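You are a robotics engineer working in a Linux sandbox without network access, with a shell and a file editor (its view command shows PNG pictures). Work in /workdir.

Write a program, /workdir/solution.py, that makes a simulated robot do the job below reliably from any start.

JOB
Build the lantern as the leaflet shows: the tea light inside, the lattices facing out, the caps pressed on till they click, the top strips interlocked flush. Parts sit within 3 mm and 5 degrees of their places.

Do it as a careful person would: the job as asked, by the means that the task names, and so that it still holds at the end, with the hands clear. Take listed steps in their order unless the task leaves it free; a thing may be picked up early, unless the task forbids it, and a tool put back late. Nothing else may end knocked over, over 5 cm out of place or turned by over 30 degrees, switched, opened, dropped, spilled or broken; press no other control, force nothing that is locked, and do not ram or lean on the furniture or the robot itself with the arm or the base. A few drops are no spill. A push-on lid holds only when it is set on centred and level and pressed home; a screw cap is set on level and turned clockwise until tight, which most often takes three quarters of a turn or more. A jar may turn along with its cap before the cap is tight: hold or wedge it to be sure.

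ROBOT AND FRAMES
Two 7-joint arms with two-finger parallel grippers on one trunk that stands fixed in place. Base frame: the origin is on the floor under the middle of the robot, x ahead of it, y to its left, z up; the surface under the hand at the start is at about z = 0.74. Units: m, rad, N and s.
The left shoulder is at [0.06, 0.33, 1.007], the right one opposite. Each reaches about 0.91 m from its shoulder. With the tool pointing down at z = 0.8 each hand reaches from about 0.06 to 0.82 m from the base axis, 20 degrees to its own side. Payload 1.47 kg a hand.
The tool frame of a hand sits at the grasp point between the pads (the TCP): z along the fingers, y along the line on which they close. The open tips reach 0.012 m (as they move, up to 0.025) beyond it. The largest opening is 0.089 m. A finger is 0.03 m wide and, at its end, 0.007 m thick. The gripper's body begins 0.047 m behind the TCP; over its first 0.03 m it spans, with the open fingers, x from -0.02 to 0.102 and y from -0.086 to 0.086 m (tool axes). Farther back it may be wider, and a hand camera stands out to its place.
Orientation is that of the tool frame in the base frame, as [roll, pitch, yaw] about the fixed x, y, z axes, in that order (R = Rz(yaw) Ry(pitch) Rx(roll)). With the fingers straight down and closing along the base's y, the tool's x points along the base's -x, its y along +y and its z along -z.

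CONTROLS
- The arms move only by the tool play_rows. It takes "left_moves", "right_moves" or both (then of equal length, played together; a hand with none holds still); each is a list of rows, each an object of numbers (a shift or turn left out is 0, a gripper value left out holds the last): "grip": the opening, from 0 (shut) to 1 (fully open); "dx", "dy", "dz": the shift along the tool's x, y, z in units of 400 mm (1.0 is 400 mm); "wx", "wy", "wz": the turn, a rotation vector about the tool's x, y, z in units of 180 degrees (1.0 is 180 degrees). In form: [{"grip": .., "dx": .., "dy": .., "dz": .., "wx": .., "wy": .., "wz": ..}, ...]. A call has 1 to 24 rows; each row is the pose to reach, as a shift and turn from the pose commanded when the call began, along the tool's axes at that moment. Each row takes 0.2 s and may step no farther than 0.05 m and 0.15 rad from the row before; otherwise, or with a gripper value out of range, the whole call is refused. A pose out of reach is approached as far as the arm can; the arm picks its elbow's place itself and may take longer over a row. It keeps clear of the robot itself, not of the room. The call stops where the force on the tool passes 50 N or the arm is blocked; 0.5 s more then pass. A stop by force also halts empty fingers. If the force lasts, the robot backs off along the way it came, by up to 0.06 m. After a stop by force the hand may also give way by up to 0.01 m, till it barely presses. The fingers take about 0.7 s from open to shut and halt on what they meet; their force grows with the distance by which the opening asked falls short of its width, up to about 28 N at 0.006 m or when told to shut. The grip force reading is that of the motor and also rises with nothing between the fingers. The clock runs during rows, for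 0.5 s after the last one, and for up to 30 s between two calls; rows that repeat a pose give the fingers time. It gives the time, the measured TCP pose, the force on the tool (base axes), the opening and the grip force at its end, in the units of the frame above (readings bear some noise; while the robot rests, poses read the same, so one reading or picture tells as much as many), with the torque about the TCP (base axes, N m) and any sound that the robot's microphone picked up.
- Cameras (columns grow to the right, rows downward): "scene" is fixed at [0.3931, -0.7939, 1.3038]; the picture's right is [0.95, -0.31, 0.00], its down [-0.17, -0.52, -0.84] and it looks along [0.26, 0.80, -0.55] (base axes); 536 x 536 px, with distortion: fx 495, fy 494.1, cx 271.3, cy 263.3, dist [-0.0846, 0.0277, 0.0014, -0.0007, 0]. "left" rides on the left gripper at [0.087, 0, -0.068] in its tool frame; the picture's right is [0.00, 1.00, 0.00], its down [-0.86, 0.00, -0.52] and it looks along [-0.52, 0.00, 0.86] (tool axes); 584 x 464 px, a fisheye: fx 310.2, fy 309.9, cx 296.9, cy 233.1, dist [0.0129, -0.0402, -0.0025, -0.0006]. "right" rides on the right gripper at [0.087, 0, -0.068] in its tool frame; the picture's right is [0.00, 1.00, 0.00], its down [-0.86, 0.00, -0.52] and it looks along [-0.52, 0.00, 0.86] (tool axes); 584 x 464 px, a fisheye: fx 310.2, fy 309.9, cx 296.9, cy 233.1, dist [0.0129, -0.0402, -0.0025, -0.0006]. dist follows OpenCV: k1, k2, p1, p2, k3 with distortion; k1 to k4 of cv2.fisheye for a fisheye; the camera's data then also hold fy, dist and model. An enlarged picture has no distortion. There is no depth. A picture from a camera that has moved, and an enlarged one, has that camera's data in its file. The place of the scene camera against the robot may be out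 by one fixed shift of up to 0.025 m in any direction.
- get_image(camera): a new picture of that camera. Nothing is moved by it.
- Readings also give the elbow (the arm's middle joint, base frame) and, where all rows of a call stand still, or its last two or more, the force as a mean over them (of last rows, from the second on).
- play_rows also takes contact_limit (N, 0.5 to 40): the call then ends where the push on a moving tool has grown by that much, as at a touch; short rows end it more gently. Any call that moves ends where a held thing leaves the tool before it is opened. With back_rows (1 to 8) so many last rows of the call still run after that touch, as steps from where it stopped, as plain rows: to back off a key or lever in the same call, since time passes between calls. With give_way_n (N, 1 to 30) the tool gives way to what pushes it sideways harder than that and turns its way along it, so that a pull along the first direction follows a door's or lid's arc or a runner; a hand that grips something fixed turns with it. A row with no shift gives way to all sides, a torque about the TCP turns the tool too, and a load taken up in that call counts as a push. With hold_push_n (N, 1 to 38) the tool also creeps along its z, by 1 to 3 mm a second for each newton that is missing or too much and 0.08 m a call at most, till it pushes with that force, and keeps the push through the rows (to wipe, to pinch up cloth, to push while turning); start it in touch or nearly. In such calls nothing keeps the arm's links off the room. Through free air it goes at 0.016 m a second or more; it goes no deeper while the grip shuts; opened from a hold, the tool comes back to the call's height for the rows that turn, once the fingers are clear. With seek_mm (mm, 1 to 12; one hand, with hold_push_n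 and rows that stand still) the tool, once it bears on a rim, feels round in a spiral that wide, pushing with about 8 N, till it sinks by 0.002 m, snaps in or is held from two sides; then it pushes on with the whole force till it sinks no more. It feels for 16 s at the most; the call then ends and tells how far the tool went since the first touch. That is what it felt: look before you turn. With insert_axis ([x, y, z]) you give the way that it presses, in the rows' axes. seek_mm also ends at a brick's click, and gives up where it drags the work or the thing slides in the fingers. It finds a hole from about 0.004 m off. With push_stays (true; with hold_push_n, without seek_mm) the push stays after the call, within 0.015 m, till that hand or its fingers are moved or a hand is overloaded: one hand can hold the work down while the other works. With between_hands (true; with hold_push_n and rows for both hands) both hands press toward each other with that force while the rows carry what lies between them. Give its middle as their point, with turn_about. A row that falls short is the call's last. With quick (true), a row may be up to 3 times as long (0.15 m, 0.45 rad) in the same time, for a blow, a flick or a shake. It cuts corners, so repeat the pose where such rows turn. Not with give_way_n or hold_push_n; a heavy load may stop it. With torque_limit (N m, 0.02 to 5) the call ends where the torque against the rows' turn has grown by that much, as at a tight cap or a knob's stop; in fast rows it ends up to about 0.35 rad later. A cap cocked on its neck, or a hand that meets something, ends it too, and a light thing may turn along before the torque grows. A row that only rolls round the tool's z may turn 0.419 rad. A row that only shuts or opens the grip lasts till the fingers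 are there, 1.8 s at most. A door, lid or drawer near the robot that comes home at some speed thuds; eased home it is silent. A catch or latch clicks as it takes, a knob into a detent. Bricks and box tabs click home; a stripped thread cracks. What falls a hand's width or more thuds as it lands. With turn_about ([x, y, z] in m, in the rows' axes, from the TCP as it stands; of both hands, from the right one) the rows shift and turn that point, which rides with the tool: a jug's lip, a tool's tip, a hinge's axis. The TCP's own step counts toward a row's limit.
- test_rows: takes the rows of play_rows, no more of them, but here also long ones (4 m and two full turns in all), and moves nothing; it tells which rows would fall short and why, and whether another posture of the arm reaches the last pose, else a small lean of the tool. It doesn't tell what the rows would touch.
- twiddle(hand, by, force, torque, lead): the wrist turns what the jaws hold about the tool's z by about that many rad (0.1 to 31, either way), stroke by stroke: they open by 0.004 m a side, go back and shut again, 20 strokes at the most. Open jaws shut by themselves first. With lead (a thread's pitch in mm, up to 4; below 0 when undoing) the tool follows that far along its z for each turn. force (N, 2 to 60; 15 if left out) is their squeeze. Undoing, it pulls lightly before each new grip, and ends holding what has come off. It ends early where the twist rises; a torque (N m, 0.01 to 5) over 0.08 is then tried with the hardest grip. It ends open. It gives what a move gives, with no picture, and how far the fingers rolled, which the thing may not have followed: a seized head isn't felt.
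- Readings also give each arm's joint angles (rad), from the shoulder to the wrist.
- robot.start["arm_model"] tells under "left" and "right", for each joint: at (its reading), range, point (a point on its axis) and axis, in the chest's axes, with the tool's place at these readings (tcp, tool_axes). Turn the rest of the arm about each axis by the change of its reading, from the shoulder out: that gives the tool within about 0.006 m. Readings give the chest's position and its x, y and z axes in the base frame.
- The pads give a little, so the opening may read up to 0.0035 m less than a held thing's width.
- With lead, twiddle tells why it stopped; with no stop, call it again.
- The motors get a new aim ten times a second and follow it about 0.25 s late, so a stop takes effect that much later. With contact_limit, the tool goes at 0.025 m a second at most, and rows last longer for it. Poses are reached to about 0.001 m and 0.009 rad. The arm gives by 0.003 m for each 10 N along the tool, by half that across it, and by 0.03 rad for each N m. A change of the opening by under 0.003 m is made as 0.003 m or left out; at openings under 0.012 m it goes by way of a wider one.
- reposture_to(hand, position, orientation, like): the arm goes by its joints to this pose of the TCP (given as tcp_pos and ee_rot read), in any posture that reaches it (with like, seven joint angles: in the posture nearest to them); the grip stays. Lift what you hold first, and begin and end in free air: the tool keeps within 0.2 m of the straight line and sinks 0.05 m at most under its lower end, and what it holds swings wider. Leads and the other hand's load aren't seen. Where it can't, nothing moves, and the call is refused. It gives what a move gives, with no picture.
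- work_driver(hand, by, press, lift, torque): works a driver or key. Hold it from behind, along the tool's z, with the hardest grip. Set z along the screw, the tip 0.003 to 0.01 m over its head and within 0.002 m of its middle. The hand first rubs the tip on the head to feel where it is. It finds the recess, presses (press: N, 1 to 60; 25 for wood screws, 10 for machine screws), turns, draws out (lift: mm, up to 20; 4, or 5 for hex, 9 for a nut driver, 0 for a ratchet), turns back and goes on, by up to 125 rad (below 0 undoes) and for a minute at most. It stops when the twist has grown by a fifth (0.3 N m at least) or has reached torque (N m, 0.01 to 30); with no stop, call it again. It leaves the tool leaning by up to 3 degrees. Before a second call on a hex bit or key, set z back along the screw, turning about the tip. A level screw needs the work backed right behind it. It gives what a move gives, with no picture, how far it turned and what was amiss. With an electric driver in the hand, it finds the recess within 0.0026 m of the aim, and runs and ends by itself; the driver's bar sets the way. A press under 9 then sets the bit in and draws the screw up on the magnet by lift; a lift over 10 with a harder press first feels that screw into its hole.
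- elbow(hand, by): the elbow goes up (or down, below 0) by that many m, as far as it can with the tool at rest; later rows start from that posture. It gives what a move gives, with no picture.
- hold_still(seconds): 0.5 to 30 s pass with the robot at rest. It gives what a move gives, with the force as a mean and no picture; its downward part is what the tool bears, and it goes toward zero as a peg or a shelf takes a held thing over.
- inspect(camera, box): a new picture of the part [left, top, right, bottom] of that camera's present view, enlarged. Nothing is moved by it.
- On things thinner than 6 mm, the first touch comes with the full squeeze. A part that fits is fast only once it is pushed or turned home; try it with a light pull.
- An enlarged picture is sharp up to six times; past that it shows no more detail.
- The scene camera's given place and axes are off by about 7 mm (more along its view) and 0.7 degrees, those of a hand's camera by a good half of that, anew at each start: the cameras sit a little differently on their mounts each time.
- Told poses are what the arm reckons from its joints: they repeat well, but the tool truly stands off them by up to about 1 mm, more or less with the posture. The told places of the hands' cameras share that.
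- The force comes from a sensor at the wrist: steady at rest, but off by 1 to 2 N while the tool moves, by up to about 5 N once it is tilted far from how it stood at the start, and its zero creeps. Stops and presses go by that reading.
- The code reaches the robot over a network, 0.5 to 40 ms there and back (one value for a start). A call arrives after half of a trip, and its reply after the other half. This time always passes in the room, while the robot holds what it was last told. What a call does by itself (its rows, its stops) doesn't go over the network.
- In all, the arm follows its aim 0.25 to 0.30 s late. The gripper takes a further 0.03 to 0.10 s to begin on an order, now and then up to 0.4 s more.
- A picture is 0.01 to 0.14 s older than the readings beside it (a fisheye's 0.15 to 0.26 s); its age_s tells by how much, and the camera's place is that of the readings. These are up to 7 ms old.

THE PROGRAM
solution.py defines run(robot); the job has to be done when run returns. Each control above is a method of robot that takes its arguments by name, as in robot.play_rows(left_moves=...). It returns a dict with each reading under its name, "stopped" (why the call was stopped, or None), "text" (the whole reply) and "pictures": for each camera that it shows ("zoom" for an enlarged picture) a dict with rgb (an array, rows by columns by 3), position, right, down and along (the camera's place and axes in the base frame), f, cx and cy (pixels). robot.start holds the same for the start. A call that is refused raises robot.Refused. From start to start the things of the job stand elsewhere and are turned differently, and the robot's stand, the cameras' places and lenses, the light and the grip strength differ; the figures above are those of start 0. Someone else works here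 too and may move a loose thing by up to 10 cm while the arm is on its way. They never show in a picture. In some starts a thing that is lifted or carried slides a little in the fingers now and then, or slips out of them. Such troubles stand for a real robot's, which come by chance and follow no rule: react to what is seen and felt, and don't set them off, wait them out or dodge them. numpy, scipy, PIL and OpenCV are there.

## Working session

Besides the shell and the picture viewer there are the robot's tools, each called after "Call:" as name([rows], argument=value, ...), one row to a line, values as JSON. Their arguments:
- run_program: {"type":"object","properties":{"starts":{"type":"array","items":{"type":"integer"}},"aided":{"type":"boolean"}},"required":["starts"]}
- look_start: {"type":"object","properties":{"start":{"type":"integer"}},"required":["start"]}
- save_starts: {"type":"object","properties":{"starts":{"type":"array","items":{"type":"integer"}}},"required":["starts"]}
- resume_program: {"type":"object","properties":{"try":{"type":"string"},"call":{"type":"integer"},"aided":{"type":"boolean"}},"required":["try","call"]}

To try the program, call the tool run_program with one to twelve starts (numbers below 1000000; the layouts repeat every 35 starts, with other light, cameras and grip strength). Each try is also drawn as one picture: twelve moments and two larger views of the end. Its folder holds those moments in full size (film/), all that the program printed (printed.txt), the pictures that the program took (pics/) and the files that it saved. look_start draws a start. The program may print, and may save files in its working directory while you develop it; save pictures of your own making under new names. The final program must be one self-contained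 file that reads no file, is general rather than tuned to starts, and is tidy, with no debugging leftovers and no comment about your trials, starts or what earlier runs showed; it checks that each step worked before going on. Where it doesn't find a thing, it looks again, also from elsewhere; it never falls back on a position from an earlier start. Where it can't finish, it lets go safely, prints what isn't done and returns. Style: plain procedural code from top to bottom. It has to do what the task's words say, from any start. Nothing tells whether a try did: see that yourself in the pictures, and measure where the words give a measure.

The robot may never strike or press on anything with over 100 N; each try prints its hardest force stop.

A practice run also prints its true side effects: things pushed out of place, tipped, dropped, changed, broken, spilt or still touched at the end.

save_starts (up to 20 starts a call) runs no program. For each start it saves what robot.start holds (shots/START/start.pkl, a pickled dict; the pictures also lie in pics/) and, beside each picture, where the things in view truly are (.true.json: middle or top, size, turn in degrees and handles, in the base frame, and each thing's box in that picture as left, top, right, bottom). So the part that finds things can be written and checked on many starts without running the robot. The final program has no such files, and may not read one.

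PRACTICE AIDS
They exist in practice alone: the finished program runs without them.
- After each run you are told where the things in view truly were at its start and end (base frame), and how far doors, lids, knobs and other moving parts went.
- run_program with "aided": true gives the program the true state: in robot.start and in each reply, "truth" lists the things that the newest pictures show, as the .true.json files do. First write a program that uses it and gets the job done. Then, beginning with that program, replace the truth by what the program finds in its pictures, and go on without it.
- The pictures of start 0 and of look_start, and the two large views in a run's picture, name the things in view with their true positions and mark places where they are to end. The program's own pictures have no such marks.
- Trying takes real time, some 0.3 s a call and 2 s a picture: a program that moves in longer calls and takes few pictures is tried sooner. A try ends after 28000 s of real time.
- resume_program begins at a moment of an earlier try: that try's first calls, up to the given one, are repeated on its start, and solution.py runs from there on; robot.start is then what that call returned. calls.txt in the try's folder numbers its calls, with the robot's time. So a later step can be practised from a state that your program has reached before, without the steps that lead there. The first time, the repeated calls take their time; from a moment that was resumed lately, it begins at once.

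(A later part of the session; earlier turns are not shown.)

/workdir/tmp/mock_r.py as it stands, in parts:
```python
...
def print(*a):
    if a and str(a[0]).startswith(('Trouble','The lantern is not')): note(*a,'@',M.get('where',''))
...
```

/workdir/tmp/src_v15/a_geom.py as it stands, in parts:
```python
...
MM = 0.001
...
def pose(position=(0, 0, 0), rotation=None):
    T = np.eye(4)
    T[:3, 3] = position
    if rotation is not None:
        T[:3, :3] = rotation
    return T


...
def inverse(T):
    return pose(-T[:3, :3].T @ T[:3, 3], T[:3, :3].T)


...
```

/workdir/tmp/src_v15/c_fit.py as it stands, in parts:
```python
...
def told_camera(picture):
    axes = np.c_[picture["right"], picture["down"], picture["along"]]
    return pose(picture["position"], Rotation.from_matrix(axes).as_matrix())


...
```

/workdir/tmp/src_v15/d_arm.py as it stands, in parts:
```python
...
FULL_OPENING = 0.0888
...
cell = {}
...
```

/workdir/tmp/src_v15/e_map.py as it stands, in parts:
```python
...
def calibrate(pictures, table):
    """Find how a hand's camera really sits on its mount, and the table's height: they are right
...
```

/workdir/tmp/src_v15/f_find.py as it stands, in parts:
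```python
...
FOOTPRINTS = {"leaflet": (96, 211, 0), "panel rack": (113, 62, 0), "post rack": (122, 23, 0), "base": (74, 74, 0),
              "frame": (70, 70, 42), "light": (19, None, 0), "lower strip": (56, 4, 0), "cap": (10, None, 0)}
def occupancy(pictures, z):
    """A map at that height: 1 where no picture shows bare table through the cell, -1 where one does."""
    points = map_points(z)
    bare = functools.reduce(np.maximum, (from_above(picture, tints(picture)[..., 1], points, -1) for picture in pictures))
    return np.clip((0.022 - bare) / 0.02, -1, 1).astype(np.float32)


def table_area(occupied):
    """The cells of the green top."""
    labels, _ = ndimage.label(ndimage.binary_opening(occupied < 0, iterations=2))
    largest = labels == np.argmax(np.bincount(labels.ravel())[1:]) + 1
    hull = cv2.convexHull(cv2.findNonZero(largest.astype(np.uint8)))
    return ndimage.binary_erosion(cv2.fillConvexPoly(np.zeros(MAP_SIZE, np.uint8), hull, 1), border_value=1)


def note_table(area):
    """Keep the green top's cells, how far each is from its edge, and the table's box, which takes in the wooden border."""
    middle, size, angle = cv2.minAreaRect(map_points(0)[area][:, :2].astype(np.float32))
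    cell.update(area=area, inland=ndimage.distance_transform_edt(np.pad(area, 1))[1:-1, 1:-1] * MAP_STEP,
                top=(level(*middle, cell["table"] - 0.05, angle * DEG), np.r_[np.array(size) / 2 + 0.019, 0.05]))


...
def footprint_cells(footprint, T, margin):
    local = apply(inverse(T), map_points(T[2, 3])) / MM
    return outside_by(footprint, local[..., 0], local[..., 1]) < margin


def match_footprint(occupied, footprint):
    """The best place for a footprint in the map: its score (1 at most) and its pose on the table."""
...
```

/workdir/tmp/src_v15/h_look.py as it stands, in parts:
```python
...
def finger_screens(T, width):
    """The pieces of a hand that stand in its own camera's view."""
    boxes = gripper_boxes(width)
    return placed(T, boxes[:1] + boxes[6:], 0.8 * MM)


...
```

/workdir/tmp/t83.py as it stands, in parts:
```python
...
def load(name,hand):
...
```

```bash
cd /workdir && mkdir -p tmp/sv && cat > tmp/sv.py <<'E'
import glob,pickle,sys,json,os,numpy as np
from PIL import Image
for _f in sorted(glob.glob('src/*.py')): exec(compile(open(_f).read(),_f,'exec'))
np.set_printoptions(precision=3,suppress=True,linewidth=190)
MOUNT=pose((0.087,0,-0.068),Rotation.from_matrix(np.c_[(0,1,0),(-0.86,0,-0.52),(-0.52,0,0.86)]).as_matrix())
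def load_survey(run):
    cell.update(table=0.74,parts=[],fixtures=[],held={},green=(-0.2,-0.1,4.8))
    cache='tmp/sv/%s.pkl'%run; known=pickle.load(open(cache,'rb')) if os.path.exists(cache) else None
    pictures,tables=[],[]
    for hand in ('right','left'):
        own=[]
        for f in sorted(glob.glob('runs/%s/pics/*_%s.json'%(run,hand)))[1:9]:
            pic=json.load(open(f)); pic={k:(np.array(v) if isinstance(v,list) else v) for k,v in pic.items()}
            pic['rgb']=np.array(Image.open(f[:-5]+'.png').convert('RGB'))
            pic['screens']=finger_screens(told_camera(pic)@inverse(MOUNT),FULL_OPENING); own.append(pic)
        if known is None: tables.append(calibrate(own,0.74)[1])
        pictures+=own
    if known is None:
        known=dict(table=np.mean(tables),cams=[p['camera'] for p in pictures]); pickle.dump(known,open(cache,'wb'))
    cell['table']=known['table']
    for p,c in zip(pictures,known['cams']): p['camera']=c
    return pictures
RUNS=sorted(r for r in os.listdir('runs') if r[:3] in ('060','064','065','066','073','078'))
E
cat > tmp/t85.py <<'E'
exec(open('tmp/sv.py').read())
k=int(sys.argv[1])
for run in (sys.argv[2:] or RUNS[::-1][k::2]):
    pictures=load_survey(run)
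    occ=occupancy(pictures,cell['table']+7*MM); note_table(table_area(occ)); occ*=cell['area']
    line='%s L%d'%(run,int(run.split('start')[1])%35)
    for name in ("leaflet", "panel rack", "base", "frame", "post rack"):
        s,T=match_footprint(occ,FOOTPRINTS[name])
        occ[footprint_cells(FOOTPRINTS[name],T,4)&(occ>-0.5)]=0
        s2,T2=match_footprint(occ,FOOTPRINTS[name])
        line+=' | %s %.2f(%.2f,%.2f) %.2f(%.2f,%.2f)'%(name[:2],s,*T[:2,3],s2,*T2[:2,3])
    print(line,flush=True)
E
export OMP_NUM_THREADS=1 OPENBLAS_NUM_THREADS=1
(timeout 560 python tmp/t85.py 0 > tmp/a.txt 2>&1 & timeout 560 python tmp/t85.py 1 > tmp/b.txt 2>&1; wait); cat tmp/a.txt tmp/b.txt | sort | cut -c1-220
```

```text
060_start525019 L19 | le 0.71(0.91,0.03) 0.46(0.55,0.21) | pa 0.87(0.57,0.28) 0.60(0.87,-0.68) | ba 0.87(0.56,0.09) 0.67(0.47,0.46) | fr 0.78(0.47,0.46) 0.40(0.85,-0.69) | po 0.92(0.57,-0.07) 0.82(0.44,-0.62)
060_start875022 L22 | le 0.74(0.96,0.07) 0.46(0.65,0.19) | pa 0.87(0.62,0.28) 0.59(0.92,-0.68) | ba 0.89(0.70,0.08) 0.67(0.70,0.46) | fr 0.82(0.70,0.46) 0.41(0.90,-0.68) | po 0.94(0.62,-0.07) 0.81(0.49,-0.61)
060_start875024 L24 | le 0.76(0.88,0.27) 0.50(0.88,-0.68) | pa 0.91(0.57,0.43) 0.72(0.60,-0.66) | ba 0.91(0.53,0.22) 0.64(0.54,0.64) | fr 0.77(0.54,0.64) 0.34(0.85,-0.54) | po 0.96(0.57,0.08) 0.77(0.44,-0.48)
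060_start875025 L25 | le 0.77(0.97,0.11) 0.48(0.65,0.18) | pa 0.93(0.67,0.28) 0.60(0.97,-0.68) | ba 0.92(0.66,0.11) 0.66(0.73,0.48) | fr 0.85(0.73,0.48) 0.41(0.95,-0.68) | po 0.93(0.67,-0.07) 0.83(0.54,-0.62)
060_start875026 L26 | le 0.82(0.85,0.32) 0.51(0.88,-0.67) | pa 0.93(0.57,0.43) 0.71(0.60,-0.65) | ba 0.95(0.62,0.25) 0.66(0.64,0.62) | fr 0.85(0.64,0.62) 0.37(0.64,0.62) | po 0.94(0.57,0.08) 0.72(0.44,-0.45)
060_start875027 L27 | le 0.75(0.88,0.29) 0.46(0.51,0.29) | pa 0.78(0.57,0.38) 0.60(0.87,-0.58) | ba 0.85(0.48,0.22) 0.67(0.62,0.56) | fr 0.79(0.62,0.56) 0.34(0.62,0.56) | po 0.94(0.57,0.03) 0.79(0.44,-0.53)
060_start875028 L28 | le 0.79(0.76,-0.02) 0.45(0.51,0.19) | pa 0.90(0.52,0.28) 0.60(0.82,-0.68) | ba 0.87(0.53,0.08) 0.66(0.67,0.44) | fr 0.85(0.67,0.44) 0.40(0.80,-0.68) | po 0.88(0.52,-0.07) 0.82(0.39,-0.62)
060_start875029 L29 | le 0.69(0.89,0.14) 0.44(0.63,0.18) | pa 0.86(0.57,0.28) 0.60(0.87,-0.68) | ba 0.85(0.65,0.08) 0.66(0.57,0.48) | fr 0.82(0.57,0.48) 0.40(0.85,-0.68) | po 0.92(0.57,-0.07) 0.83(0.44,-0.62)
060_start875030 L30 | le 0.68(0.97,-0.01) 0.42(0.66,0.13) | pa 0.90(0.62,0.23) 0.55(0.92,-0.72) | ba 0.88(0.67,0.04) 0.66(0.53,0.41) | fr 0.86(0.53,0.41) 0.37(0.53,0.41) | po 0.90(0.62,-0.12) 0.68(0.49,-0.68)
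060_start875031 L31 | le 0.79(0.87,0.25) 0.46(0.60,0.21) | pa 0.88(0.57,0.28) 0.60(0.87,-0.68) | ba 0.90(0.63,0.08) 0.66(0.51,0.45) | fr 0.83(0.51,0.45) 0.41(0.85,-0.68) | po 0.91(0.57,-0.07) 0.81(0.44,-0.61)
060_start875032 L32 | le 0.77(0.83,0.09) 0.48(0.55,0.20) | pa 0.79(0.52,0.28) 0.60(0.82,-0.68) | ba 0.77(0.59,0.14) 0.65(0.44,0.48) | fr 0.80(0.44,0.48) 0.40(0.85,-0.68) | po 0.93(0.52,-0.07) 0.80(0.39,-0.62)
060_start875033 L33 | le 0.66(0.86,0.24) 0.44(0.51,0.28) | pa 0.82(0.52,0.38) 0.61(0.82,-0.58) | ba 0.91(0.52,0.19) 0.67(0.61,0.56) | fr 0.81(0.61,0.56) 0.36(0.61,0.56) | po 0.88(0.52,0.03) 0.81(0.39,-0.53)
064_start875022 L22 | le 0.74(0.96,0.07) 0.46(0.64,0.19) | pa 0.85(0.62,0.28) 0.59(0.92,-0.68) | ba 0.89(0.70,0.08) 0.67(0.70,0.46) | fr 0.83(0.70,0.46) 0.41(0.90,-0.68) | po 0.94(0.62,-0.07) 0.80(0.49,-0.61)
064_start910002 L2 | le 0.69(0.90,0.30) 0.45(0.88,-0.72) | pa 0.88(0.57,0.38) 0.60(0.87,-0.58) | ba 0.90(0.46,0.18) 0.66(0.46,0.57) | fr 0.79(0.46,0.57) 0.34(0.85,-0.59) | po 0.96(0.57,0.03) 0.80(0.44,-0.53)
064_start910003 L3 | le 0.68(0.86,-0.03) 0.48(0.54,0.13) | pa 0.89(0.52,0.23) 0.55(0.82,-0.72) | ba 0.90(0.55,0.04) 0.67(0.43,0.42) | fr 0.79(0.43,0.42) 0.34(0.43,0.42) | po 0.89(0.52,-0.12) 0.69(0.39,-0.68)
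064_start910004 L4 | le 0.70(0.95,0.12) 0.46(0.63,0.25) | pa 0.91(0.62,0.33) 0.59(0.92,-0.63) | ba 0.90(0.67,0.15) 0.64(0.78,0.49) | fr 0.87(0.78,0.49) 0.40(0.78,0.49) | po 0.94(0.62,-0.02) 0.78(0.49,-0.58)
064_start910005 L5 | le 0.76(0.93,0.13) 0.46(0.65,0.19) | pa 0.88(0.62,0.28) 0.59(0.92,-0.68) | ba 0.87(0.71,0.10) 0.67(0.72,0.47) | fr 0.82(0.72,0.47) 0.41(0.90,-0.68) | po 0.93(0.62,-0.07) 0.81(0.49,-0.61)
064_start910007 L7 | le 0.73(0.94,0.14) 0.45(0.67,0.26) | pa 0.86(0.62,0.33) 0.60(0.92,-0.63) | ba 0.89(0.71,0.15) 0.66(0.69,0.50) | fr 0.84(0.69,0.50) 0.37(0.69,0.50) | po 0.93(0.62,-0.02) 0.82(0.49,-0.56)
064_start910011 L11 | le 0.79(0.90,0.20) 0.46(0.53,0.25) | pa 0.82(0.57,0.33) 0.60(0.87,-0.63) | ba 0.92(0.47,0.16) 0.61(0.45,0.49) | fr 0.74(0.45,0.49) 0.34(0.85,-0.64) | po 0.94(0.57,-0.02) 0.82(0.44,-0.58)
064_start910013 L13 | le 0.82(0.86,0.18) 0.43(0.57,0.24) | pa 0.88(0.57,0.33) 0.60(0.87,-0.63) | ba 0.86(0.62,0.12) 0.66(0.61,0.52) | fr 0.85(0.61,0.52) 0.38(0.61,0.52) | po 0.91(0.57,-0.02) 0.80(0.44,-0.57)
064_start910014 L14 | le 0.78(0.85,0.18) 0.49(0.54,0.18) | pa 0.92(0.52,0.28) 0.60(0.82,-0.68) | ba 0.91(0.54,0.12) 0.63(0.50,0.49) | fr 0.82(0.50,0.49) 0.41(0.80,-0.68) | po 0.94(0.52,-0.07) 0.81(0.39,-0.62)
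064_start910019 L19 | le 0.69(0.91,0.03) 0.46(0.55,0.21) | pa 0.89(0.57,0.28) 0.60(0.87,-0.68) | ba 0.85(0.56,0.09) 0.66(0.47,0.46) | fr 0.81(0.47,0.46) 0.40(0.85,-0.68) | po 0.92(0.57,-0.07) 0.82(0.44,-0.62)
064_start910022 L22 | le 0.75(0.96,0.07) 0.46(0.64,0.19) | pa 0.92(0.62,0.28) 0.60(0.92,-0.67) | ba 0.93(0.70,0.08) 0.66(0.70,0.46) | fr 0.84(0.70,0.46) 0.41(0.90,-0.68) | po 0.93(0.62,-0.07) 0.83(0.49,-0.62)
064_start910034 L34 | le 0.77(0.99,0.16) 0.44(0.68,0.26) | pa 0.86(0.67,0.33) 0.59(0.97,-0.63) | ba 0.90(0.73,0.14) 0.67(0.62,0.51) | fr 0.82(0.62,0.51) 0.37(0.62,0.51) | po 0.91(0.67,-0.02) 0.84(0.54,-0.56)
065_start945000 L0 | le 0.80(0.90,0.07) 0.42(0.58,0.20) | pa 0.94(0.57,0.28) 0.60(0.87,-0.68) | ba 0.95(0.61,0.08) 0.65(0.62,0.46) | fr 0.87(0.62,0.46) 0.41(0.85,-0.68) | po 0.95(0.57,-0.07) 0.82(0.44,-0.61)
065_start945001 L1 | le 0.68(0.95,0.27) 0.46(0.65,0.28) | pa 0.83(0.62,0.38) 0.60(0.92,-0.58) | ba 0.80(0.70,0.16) 0.66(0.59,0.59) | fr 0.80(0.59,0.59) 0.35(0.59,0.59) | po 0.91(0.62,0.03) 0.82(0.49,-0.53)
065_start945006 L6 | le 0.76(1.01,0.11) 0.47(0.67,0.24) | pa 0.85(0.67,0.33) 0.60(0.97,-0.63) | ba 0.89(0.68,0.14) 0.66(0.76,0.52) | fr 0.84(0.76,0.52) 0.38(0.76,0.52) | po 0.90(0.67,-0.02) 0.82(0.54,-0.58)
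065_start945008 L8 | le 0.81(0.85,0.02) 0.46(0.53,0.14) | pa 0.95(0.52,0.23) 0.55(0.82,-0.72) | ba 0.95(0.60,0.05) 0.65(0.60,0.43) | fr 0.86(0.60,0.43) 0.39(0.60,0.43) | po 0.93(0.52,-0.12) 0.68(0.39,-0.68)
065_start945009 L9 | le 0.79(0.92,-0.03) 0.46(0.64,0.17) | pa 0.90(0.62,0.23) 0.54(0.91,-0.72) | ba 0.84(0.67,0.04) 0.67(0.66,0.41) | fr 0.82(0.66,0.42) 0.36(0.66,0.42) | po 0.92(0.62,-0.12) 0.69(0.49,-0.68)
065_start945010 L10 | le 0.78(0.94,0.22) 0.44(0.67,0.19) | pa 0.93(0.62,0.28) 0.60(0.92,-0.68) | ba 0.90(0.69,0.10) 0.66(0.58,0.48) | fr 0.84(0.58,0.48) 0.40(0.90,-0.69) | po 0.92(0.62,-0.07) 0.83(0.49,-0.62)
065_start945012 L12 | le 0.73(0.89,0.31) 0.47(0.59,0.28) | pa 0.86(0.57,0.38) 0.60(0.87,-0.58) | ba 0.90(0.59,0.19) 0.63(0.55,0.59) | fr 0.77(0.55,0.59) 0.34(0.85,-0.59) | po 0.94(0.57,0.03) 0.79(0.44,-0.52)
065_start945015 L15 | le 0.77(0.78,0.15) 0.48(0.51,0.18) | pa 0.87(0.47,0.28) 0.60(0.77,-0.68) | ba 0.85(0.53,0.08) 0.67(0.39,0.48) | fr 0.78(0.39,0.48) 0.39(0.75,-0.69) | po 0.91(0.47,-0.07) 0.71(0.34,-0.62)
065_start945016 L16 | le 0.73(0.90,0.29) 0.50(0.60,0.32) | pa 0.83(0.62,0.38) 0.60(0.92,-0.58) | ba 0.91(0.60,0.19) 0.66(0.61,0.56) | fr 0.84(0.61,0.56) 0.37(0.61,0.56) | po 0.95(0.62,0.03) 0.80(0.49,-0.53)
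065_start945017 L17 | le 0.75(0.90,0.15) 0.47(0.59,0.29) | pa 0.84(0.57,0.38) 0.60(0.87,-0.58) | ba 0.86(0.64,0.21) 0.68(0.65,0.56) | fr 0.80(0.65,0.56) 0.35(0.65,0.56) | po 0.95(0.57,0.03) 0.80(0.44,-0.51)
065_start945020 L20 | le 0.73(0.90,0.28) 0.45(0.88,-0.72) | pa 0.88(0.57,0.38) 0.59(0.87,-0.58) | ba 0.92(0.67,0.15) 0.65(0.62,0.58) | fr 0.84(0.62,0.58) 0.37(0.62,0.58) | po 0.95(0.57,0.03) 0.80(0.44,-0.53)
065_start945021 L21 | le 0.74(0.93,0.10) 0.45(0.64,0.15) | pa 0.94(0.62,0.23) 0.54(0.91,-0.73) | ba 0.91(0.68,0.03) 0.66(0.65,0.41) | fr 0.85(0.65,0.41) 0.38(0.65,0.41) | po 0.91(0.62,-0.12) 0.70(0.49,-0.68)
066_start945001 L1 | le 0.69(0.95,0.27) 0.45(0.65,0.28) | pa 0.84(0.62,0.38) 0.60(0.92,-0.58) | ba 0.81(0.70,0.16) 0.67(0.59,0.59) | fr 0.80(0.59,0.59) 0.35(0.59,0.59) | po 0.90(0.62,0.03) 0.82(0.49,-0.53)
066_start980001 L1 | le 0.75(0.95,0.27) 0.46(0.65,0.28) | pa 0.91(0.62,0.38) 0.59(0.92,-0.58) | ba 0.86(0.70,0.16) 0.65(0.59,0.59) | fr 0.86(0.59,0.59) 0.38(0.59,0.59) | po 0.96(0.62,0.03) 0.76(0.49,-0.51)
066_start980003 L3 | le 0.71(0.86,-0.03) 0.48(0.54,0.12) | pa 0.91(0.52,0.23) 0.53(0.82,-0.73) | ba 0.86(0.55,0.04) 0.67(0.43,0.42) | fr 0.82(0.43,0.42) 0.35(0.43,0.42) | po 0.93(0.52,-0.12) 0.66(0.39,-0.68)
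066_start980018 L18 | le 0.75(0.93,0.35) 0.44(0.67,0.29) | pa 0.88(0.62,0.38) 0.60(0.92,-0.58) | ba 0.88(0.72,0.21) 0.66(0.54,0.56) | fr 0.83(0.54,0.56) 0.37(0.54,0.56) | po 0.95(0.62,0.03) 0.79(0.49,-0.53)
066_start980023 L23 | le 0.74(0.99,0.26) 0.47(0.97,-0.67) | pa 0.88(0.67,0.43) 0.74(0.70,-0.65) | ba 0.89(0.76,0.21) 0.67(0.73,0.60) | fr 0.82(0.73,0.60) 0.36(0.73,0.60) | po 0.95(0.67,0.08) 0.80(0.54,-0.48)
066_start980024 L24 | le 0.71(0.88,0.27) 0.49(0.88,-0.67) | pa 0.91(0.57,0.43) 0.72(0.60,-0.65) | ba 0.92(0.53,0.22) 0.65(0.54,0.64) | fr 0.74(0.54,0.64) 0.34(0.85,-0.53) | po 0.94(0.57,0.08) 0.77(0.44,-0.45)
066_start980025 L25 | le 0.74(0.97,0.11) 0.48(0.65,0.18) | pa 0.90(0.67,0.28) 0.59(0.97,-0.68) | ba 0.92(0.66,0.11) 0.67(0.73,0.48) | fr 0.84(0.73,0.48) 0.40(0.95,-0.68) | po 0.90(0.67,-0.07) 0.84(0.54,-0.62)
066_start980026 L26 | le 0.77(0.85,0.32) 0.49(0.88,-0.67) | pa 0.89(0.57,0.43) 0.73(0.60,-0.65) | ba 0.93(0.62,0.25) 0.67(0.64,0.62) | fr 0.85(0.64,0.62) 0.37(0.64,0.62) | po 0.93(0.57,0.08) 0.77(0.44,-0.48)
066_start980028 L28 | le 0.83(0.76,-0.02) 0.44(0.51,0.19) | pa 0.95(0.52,0.28) 0.60(0.81,-0.68) | ba 0.92(0.53,0.08) 0.66(0.67,0.44) | fr 0.86(0.67,0.44) 0.40(0.80,-0.68) | po 0.92(0.52,-0.07) 0.80(0.39,-0.62)
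066_start980031 L31 | le 0.77(0.87,0.25) 0.45(0.60,0.21) | pa 0.92(0.57,0.28) 0.60(0.87,-0.68) | ba 0.88(0.63,0.08) 0.65(0.51,0.45) | fr 0.85(0.51,0.45) 0.40(0.85,-0.68) | po 0.92(0.57,-0.07) 0.82(0.44,-0.62)
066_start980032 L32 | le 0.81(0.83,0.09) 0.47(0.55,0.20) | pa 0.79(0.52,0.28) 0.60(0.82,-0.68) | ba 0.81(0.59,0.14) 0.64(0.44,0.48) | fr 0.80(0.44,0.48) 0.41(0.80,-0.68) | po 0.93(0.52,-0.07) 0.80(0.39,-0.62)
066_start980034 L34 | le 0.75(0.99,0.16) 0.43(0.68,0.26) | pa 0.85(0.67,0.33) 0.59(0.97,-0.63) | ba 0.86(0.73,0.14) 0.66(0.62,0.51) | fr 0.85(0.62,0.51) 0.38(0.62,0.51) | po 0.88(0.67,-0.02) 0.84(0.54,-0.58)
073_start17502 L2 | le 0.64(0.90,0.30) 0.45(0.88,-0.72) | pa 0.84(0.57,0.38) 0.60(0.87,-0.58) | ba 0.89(0.46,0.18) 0.66(0.46,0.57) | fr 0.76(0.46,0.57) 0.34(0.85,-0.59) | po 0.93(0.57,0.03) 0.80(0.44,-0.52)
073_start17504 L4 | le 0.76(0.95,0.12) 0.46(0.63,0.24) | pa 0.86(0.62,0.33) 0.59(0.92,-0.63) | ba 0.90(0.67,0.14) 0.67(0.78,0.49) | fr 0.83(0.78,0.49) 0.37(0.78,0.49) | po 0.94(0.62,-0.02) 0.77(0.49,-0.57)
073_start17505 L5 | le 0.72(0.93,0.13) 0.46(0.65,0.19) | pa 0.90(0.62,0.28) 0.60(0.92,-0.68) | ba 0.86(0.71,0.10) 0.66(0.72,0.47) | fr 0.85(0.72,0.47) 0.40(0.90,-0.69) | po 0.92(0.62,-0.07) 0.83(0.49,-0.62)
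073_start17511 L11 | le 0.78(0.90,0.20) 0.46(0.53,0.25) | pa 0.85(0.57,0.33) 0.60(0.87,-0.63) | ba 0.91(0.47,0.16) 0.62(0.45,0.49) | fr 0.74(0.45,0.49) 0.34(0.85,-0.64) | po 0.94(0.57,-0.02) 0.83(0.44,-0.57)
073_start17513 L13 | le 0.78(0.86,0.18) 0.43(0.57,0.24) | pa 0.89(0.57,0.33) 0.60(0.87,-0.63) | ba 0.86(0.62,0.12) 0.66(0.61,0.52) | fr 0.84(0.61,0.52) 0.38(0.61,0.52) | po 0.88(0.57,-0.02) 0.82(0.44,-0.58)
073_start17516 L16 | le 0.76(0.90,0.29) 0.50(0.60,0.32) | pa 0.88(0.62,0.38) 0.59(0.92,-0.58) | ba 0.93(0.60,0.19) 0.66(0.61,0.56) | fr 0.84(0.61,0.56) 0.37(0.61,0.56) | po 0.95(0.62,0.03) 0.79(0.49,-0.52)
073_start17521 L21 | le 0.76(0.93,0.10) 0.45(0.64,0.15) | pa 0.95(0.62,0.23) 0.54(0.92,-0.72) | ba 0.94(0.68,0.03) 0.67(0.65,0.41) | fr 0.84(0.65,0.41) 0.36(0.65,0.41) | po 0.92(0.62,-0.12) 0.70(0.49,-0.68)
073_start17523 L23 | le 0.68(0.99,0.26) 0.48(0.98,-0.67) | pa 0.91(0.67,0.43) 0.73(0.70,-0.65) | ba 0.87(0.76,0.21) 0.67(0.73,0.61) | fr 0.82(0.73,0.61) 0.36(0.73,0.61) | po 0.91(0.67,0.08) 0.80(0.54,-0.48)
073_start17525 L25 | le 0.72(0.97,0.11) 0.48(0.65,0.18) | pa 0.92(0.67,0.28) 0.60(0.97,-0.68) | ba 0.90(0.66,0.11) 0.67(0.73,0.48) | fr 0.82(0.73,0.48) 0.40(0.95,-0.68) | po 0.90(0.67,-0.07) 0.83(0.54,-0.62)
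073_start17526 L26 | le 0.80(0.85,0.32) 0.50(0.88,-0.67) | pa 0.90(0.57,0.43) 0.73(0.60,-0.65) | ba 0.91(0.62,0.25) 0.66(0.64,0.62) | fr 0.84(0.64,0.62) 0.37(0.64,0.62) | po 0.96(0.57,0.08) 0.77(0.44,-0.45)
073_start17531 L31 | le 0.75(0.87,0.25) 0.46(0.60,0.21) | pa 0.92(0.57,0.28) 0.60(0.87,-0.68) | ba 0.86(0.63,0.08) 0.65(0.51,0.45) | fr 0.87(0.51,0.45) 0.39(0.85,-0.69) | po 0.91(0.57,-0.07) 0.80(0.44,-0.62)
073_start17534 L34 | le 0.73(0.99,0.16) 0.44(0.67,0.26) | pa 0.63(0.67,0.33) 0.59(0.97,-0.63) | ba 0.78(0.73,0.15) 0.69(0.62,0.51) | fr 0.61(0.62,0.51) 0.34(0.95,-0.64) | po 0.89(0.67,-0.02) 0.83(0.54,-0.56)
078_start52500 L0 | le 0.74(0.90,0.07) 0.42(0.58,0.21) | pa 0.92(0.57,0.28) 0.60(0.89,-0.67) | ba 0.93(0.61,0.08) 0.67(0.61,0.46) | fr 0.83(0.61,0.46) 0.41(0.85,-0.68) | po 0.92(0.57,-0.07) 0.83(0.44,-0.62)
078_start52501 L1 | le 0.70(0.95,0.27) 0.46(0.65,0.28) | pa 0.87(0.62,0.38) 0.60(0.92,-0.58) | ba 0.80(0.70,0.16) 0.66(0.59,0.59) | fr 0.83(0.59,0.59) 0.36(0.59,0.59) | po 0.91(0.62,0.03) 0.82(0.49,-0.53)
078_start52503 L3 | le 0.74(0.86,-0.03) 0.47(0.54,0.13) | pa 0.94(0.52,0.23) 0.54(0.81,-0.72) | ba 0.94(0.55,0.04) 0.66(0.43,0.42) | fr 0.83(0.43,0.42) 0.35(0.43,0.42) | po 0.93(0.52,-0.12) 0.66(0.39,-0.68)
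078_start52506 L6 | le 0.71(1.01,0.11) 0.47(0.67,0.24) | pa 0.79(0.67,0.33) 0.60(0.97,-0.63) | ba 0.85(0.68,0.14) 0.68(0.76,0.52) | fr 0.78(0.76,0.52) 0.33(0.76,0.52) | po 0.84(0.54,-0.58) 0.81(0.67,-0.02)
078_start52507 L7 | le 0.75(0.94,0.14) 0.45(0.67,0.26) | pa 0.88(0.62,0.33) 0.60(0.92,-0.63) | ba 0.88(0.71,0.15) 0.66(0.69,0.50) | fr 0.84(0.69,0.50) 0.38(0.69,0.50) | po 0.92(0.62,-0.02) 0.80(0.49,-0.58)
078_start52508 L8 | le 0.74(0.85,0.02) 0.47(0.56,0.14) | pa 0.91(0.52,0.23) 0.53(0.82,-0.73) | ba 0.87(0.60,0.05) 0.67(0.60,0.43) | fr 0.84(0.60,0.43) 0.37(0.60,0.43) | po 0.91(0.52,-0.12) 0.68(0.39,-0.68)
078_start52509 L9 | le 0.78(0.92,-0.03) 0.46(0.64,0.17) | pa 0.89(0.62,0.23) 0.54(0.91,-0.73) | ba 0.86(0.67,0.04) 0.67(0.66,0.41) | fr 0.83(0.66,0.41) 0.36(0.66,0.41) | po 0.92(0.62,-0.12) 0.67(0.49,-0.68)
078_start52510 L10 | le 0.75(0.94,0.22) 0.44(0.67,0.19) | pa 0.91(0.62,0.28) 0.60(0.92,-0.68) | ba 0.90(0.69,0.10) 0.66(0.58,0.48) | fr 0.84(0.58,0.48) 0.40(0.90,-0.68) | po 0.91(0.62,-0.07) 0.81(0.49,-0.62)
078_start52512 L12 | le 0.77(0.89,0.31) 0.48(0.59,0.27) | pa 0.87(0.57,0.38) 0.60(0.86,-0.58) | ba 0.94(0.58,0.19) 0.63(0.55,0.59) | fr 0.80(0.55,0.59) 0.34(0.85,-0.59) | po 0.94(0.57,0.03) 0.80(0.44,-0.53)
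078_start52514 L14 | le 0.73(0.85,0.18) 0.49(0.54,0.18) | pa 0.90(0.52,0.28) 0.60(0.82,-0.68) | ba 0.84(0.54,0.12) 0.64(0.50,0.49) | fr 0.81(0.50,0.49) 0.40(0.80,-0.69) | po 0.89(0.52,-0.07) 0.81(0.39,-0.62)
078_start52515 L15 | le 0.81(0.78,0.15) 0.47(0.51,0.19) | pa 0.92(0.47,0.28) 0.60(0.77,-0.68) | ba 0.88(0.53,0.08) 0.66(0.39,0.48) | fr 0.81(0.39,0.48) 0.40(0.75,-0.69) | po 0.89(0.47,-0.07) 0.73(0.34,-0.62)
078_start52517 L17 | le 0.77(0.90,0.15) 0.47(0.60,0.29) | pa 0.85(0.57,0.38) 0.60(0.87,-0.58) | ba 0.88(0.64,0.21) 0.66(0.65,0.56) | fr 0.83(0.65,0.56) 0.37(0.65,0.56) | po 0.93(0.57,0.03) 0.79(0.44,-0.52)
```

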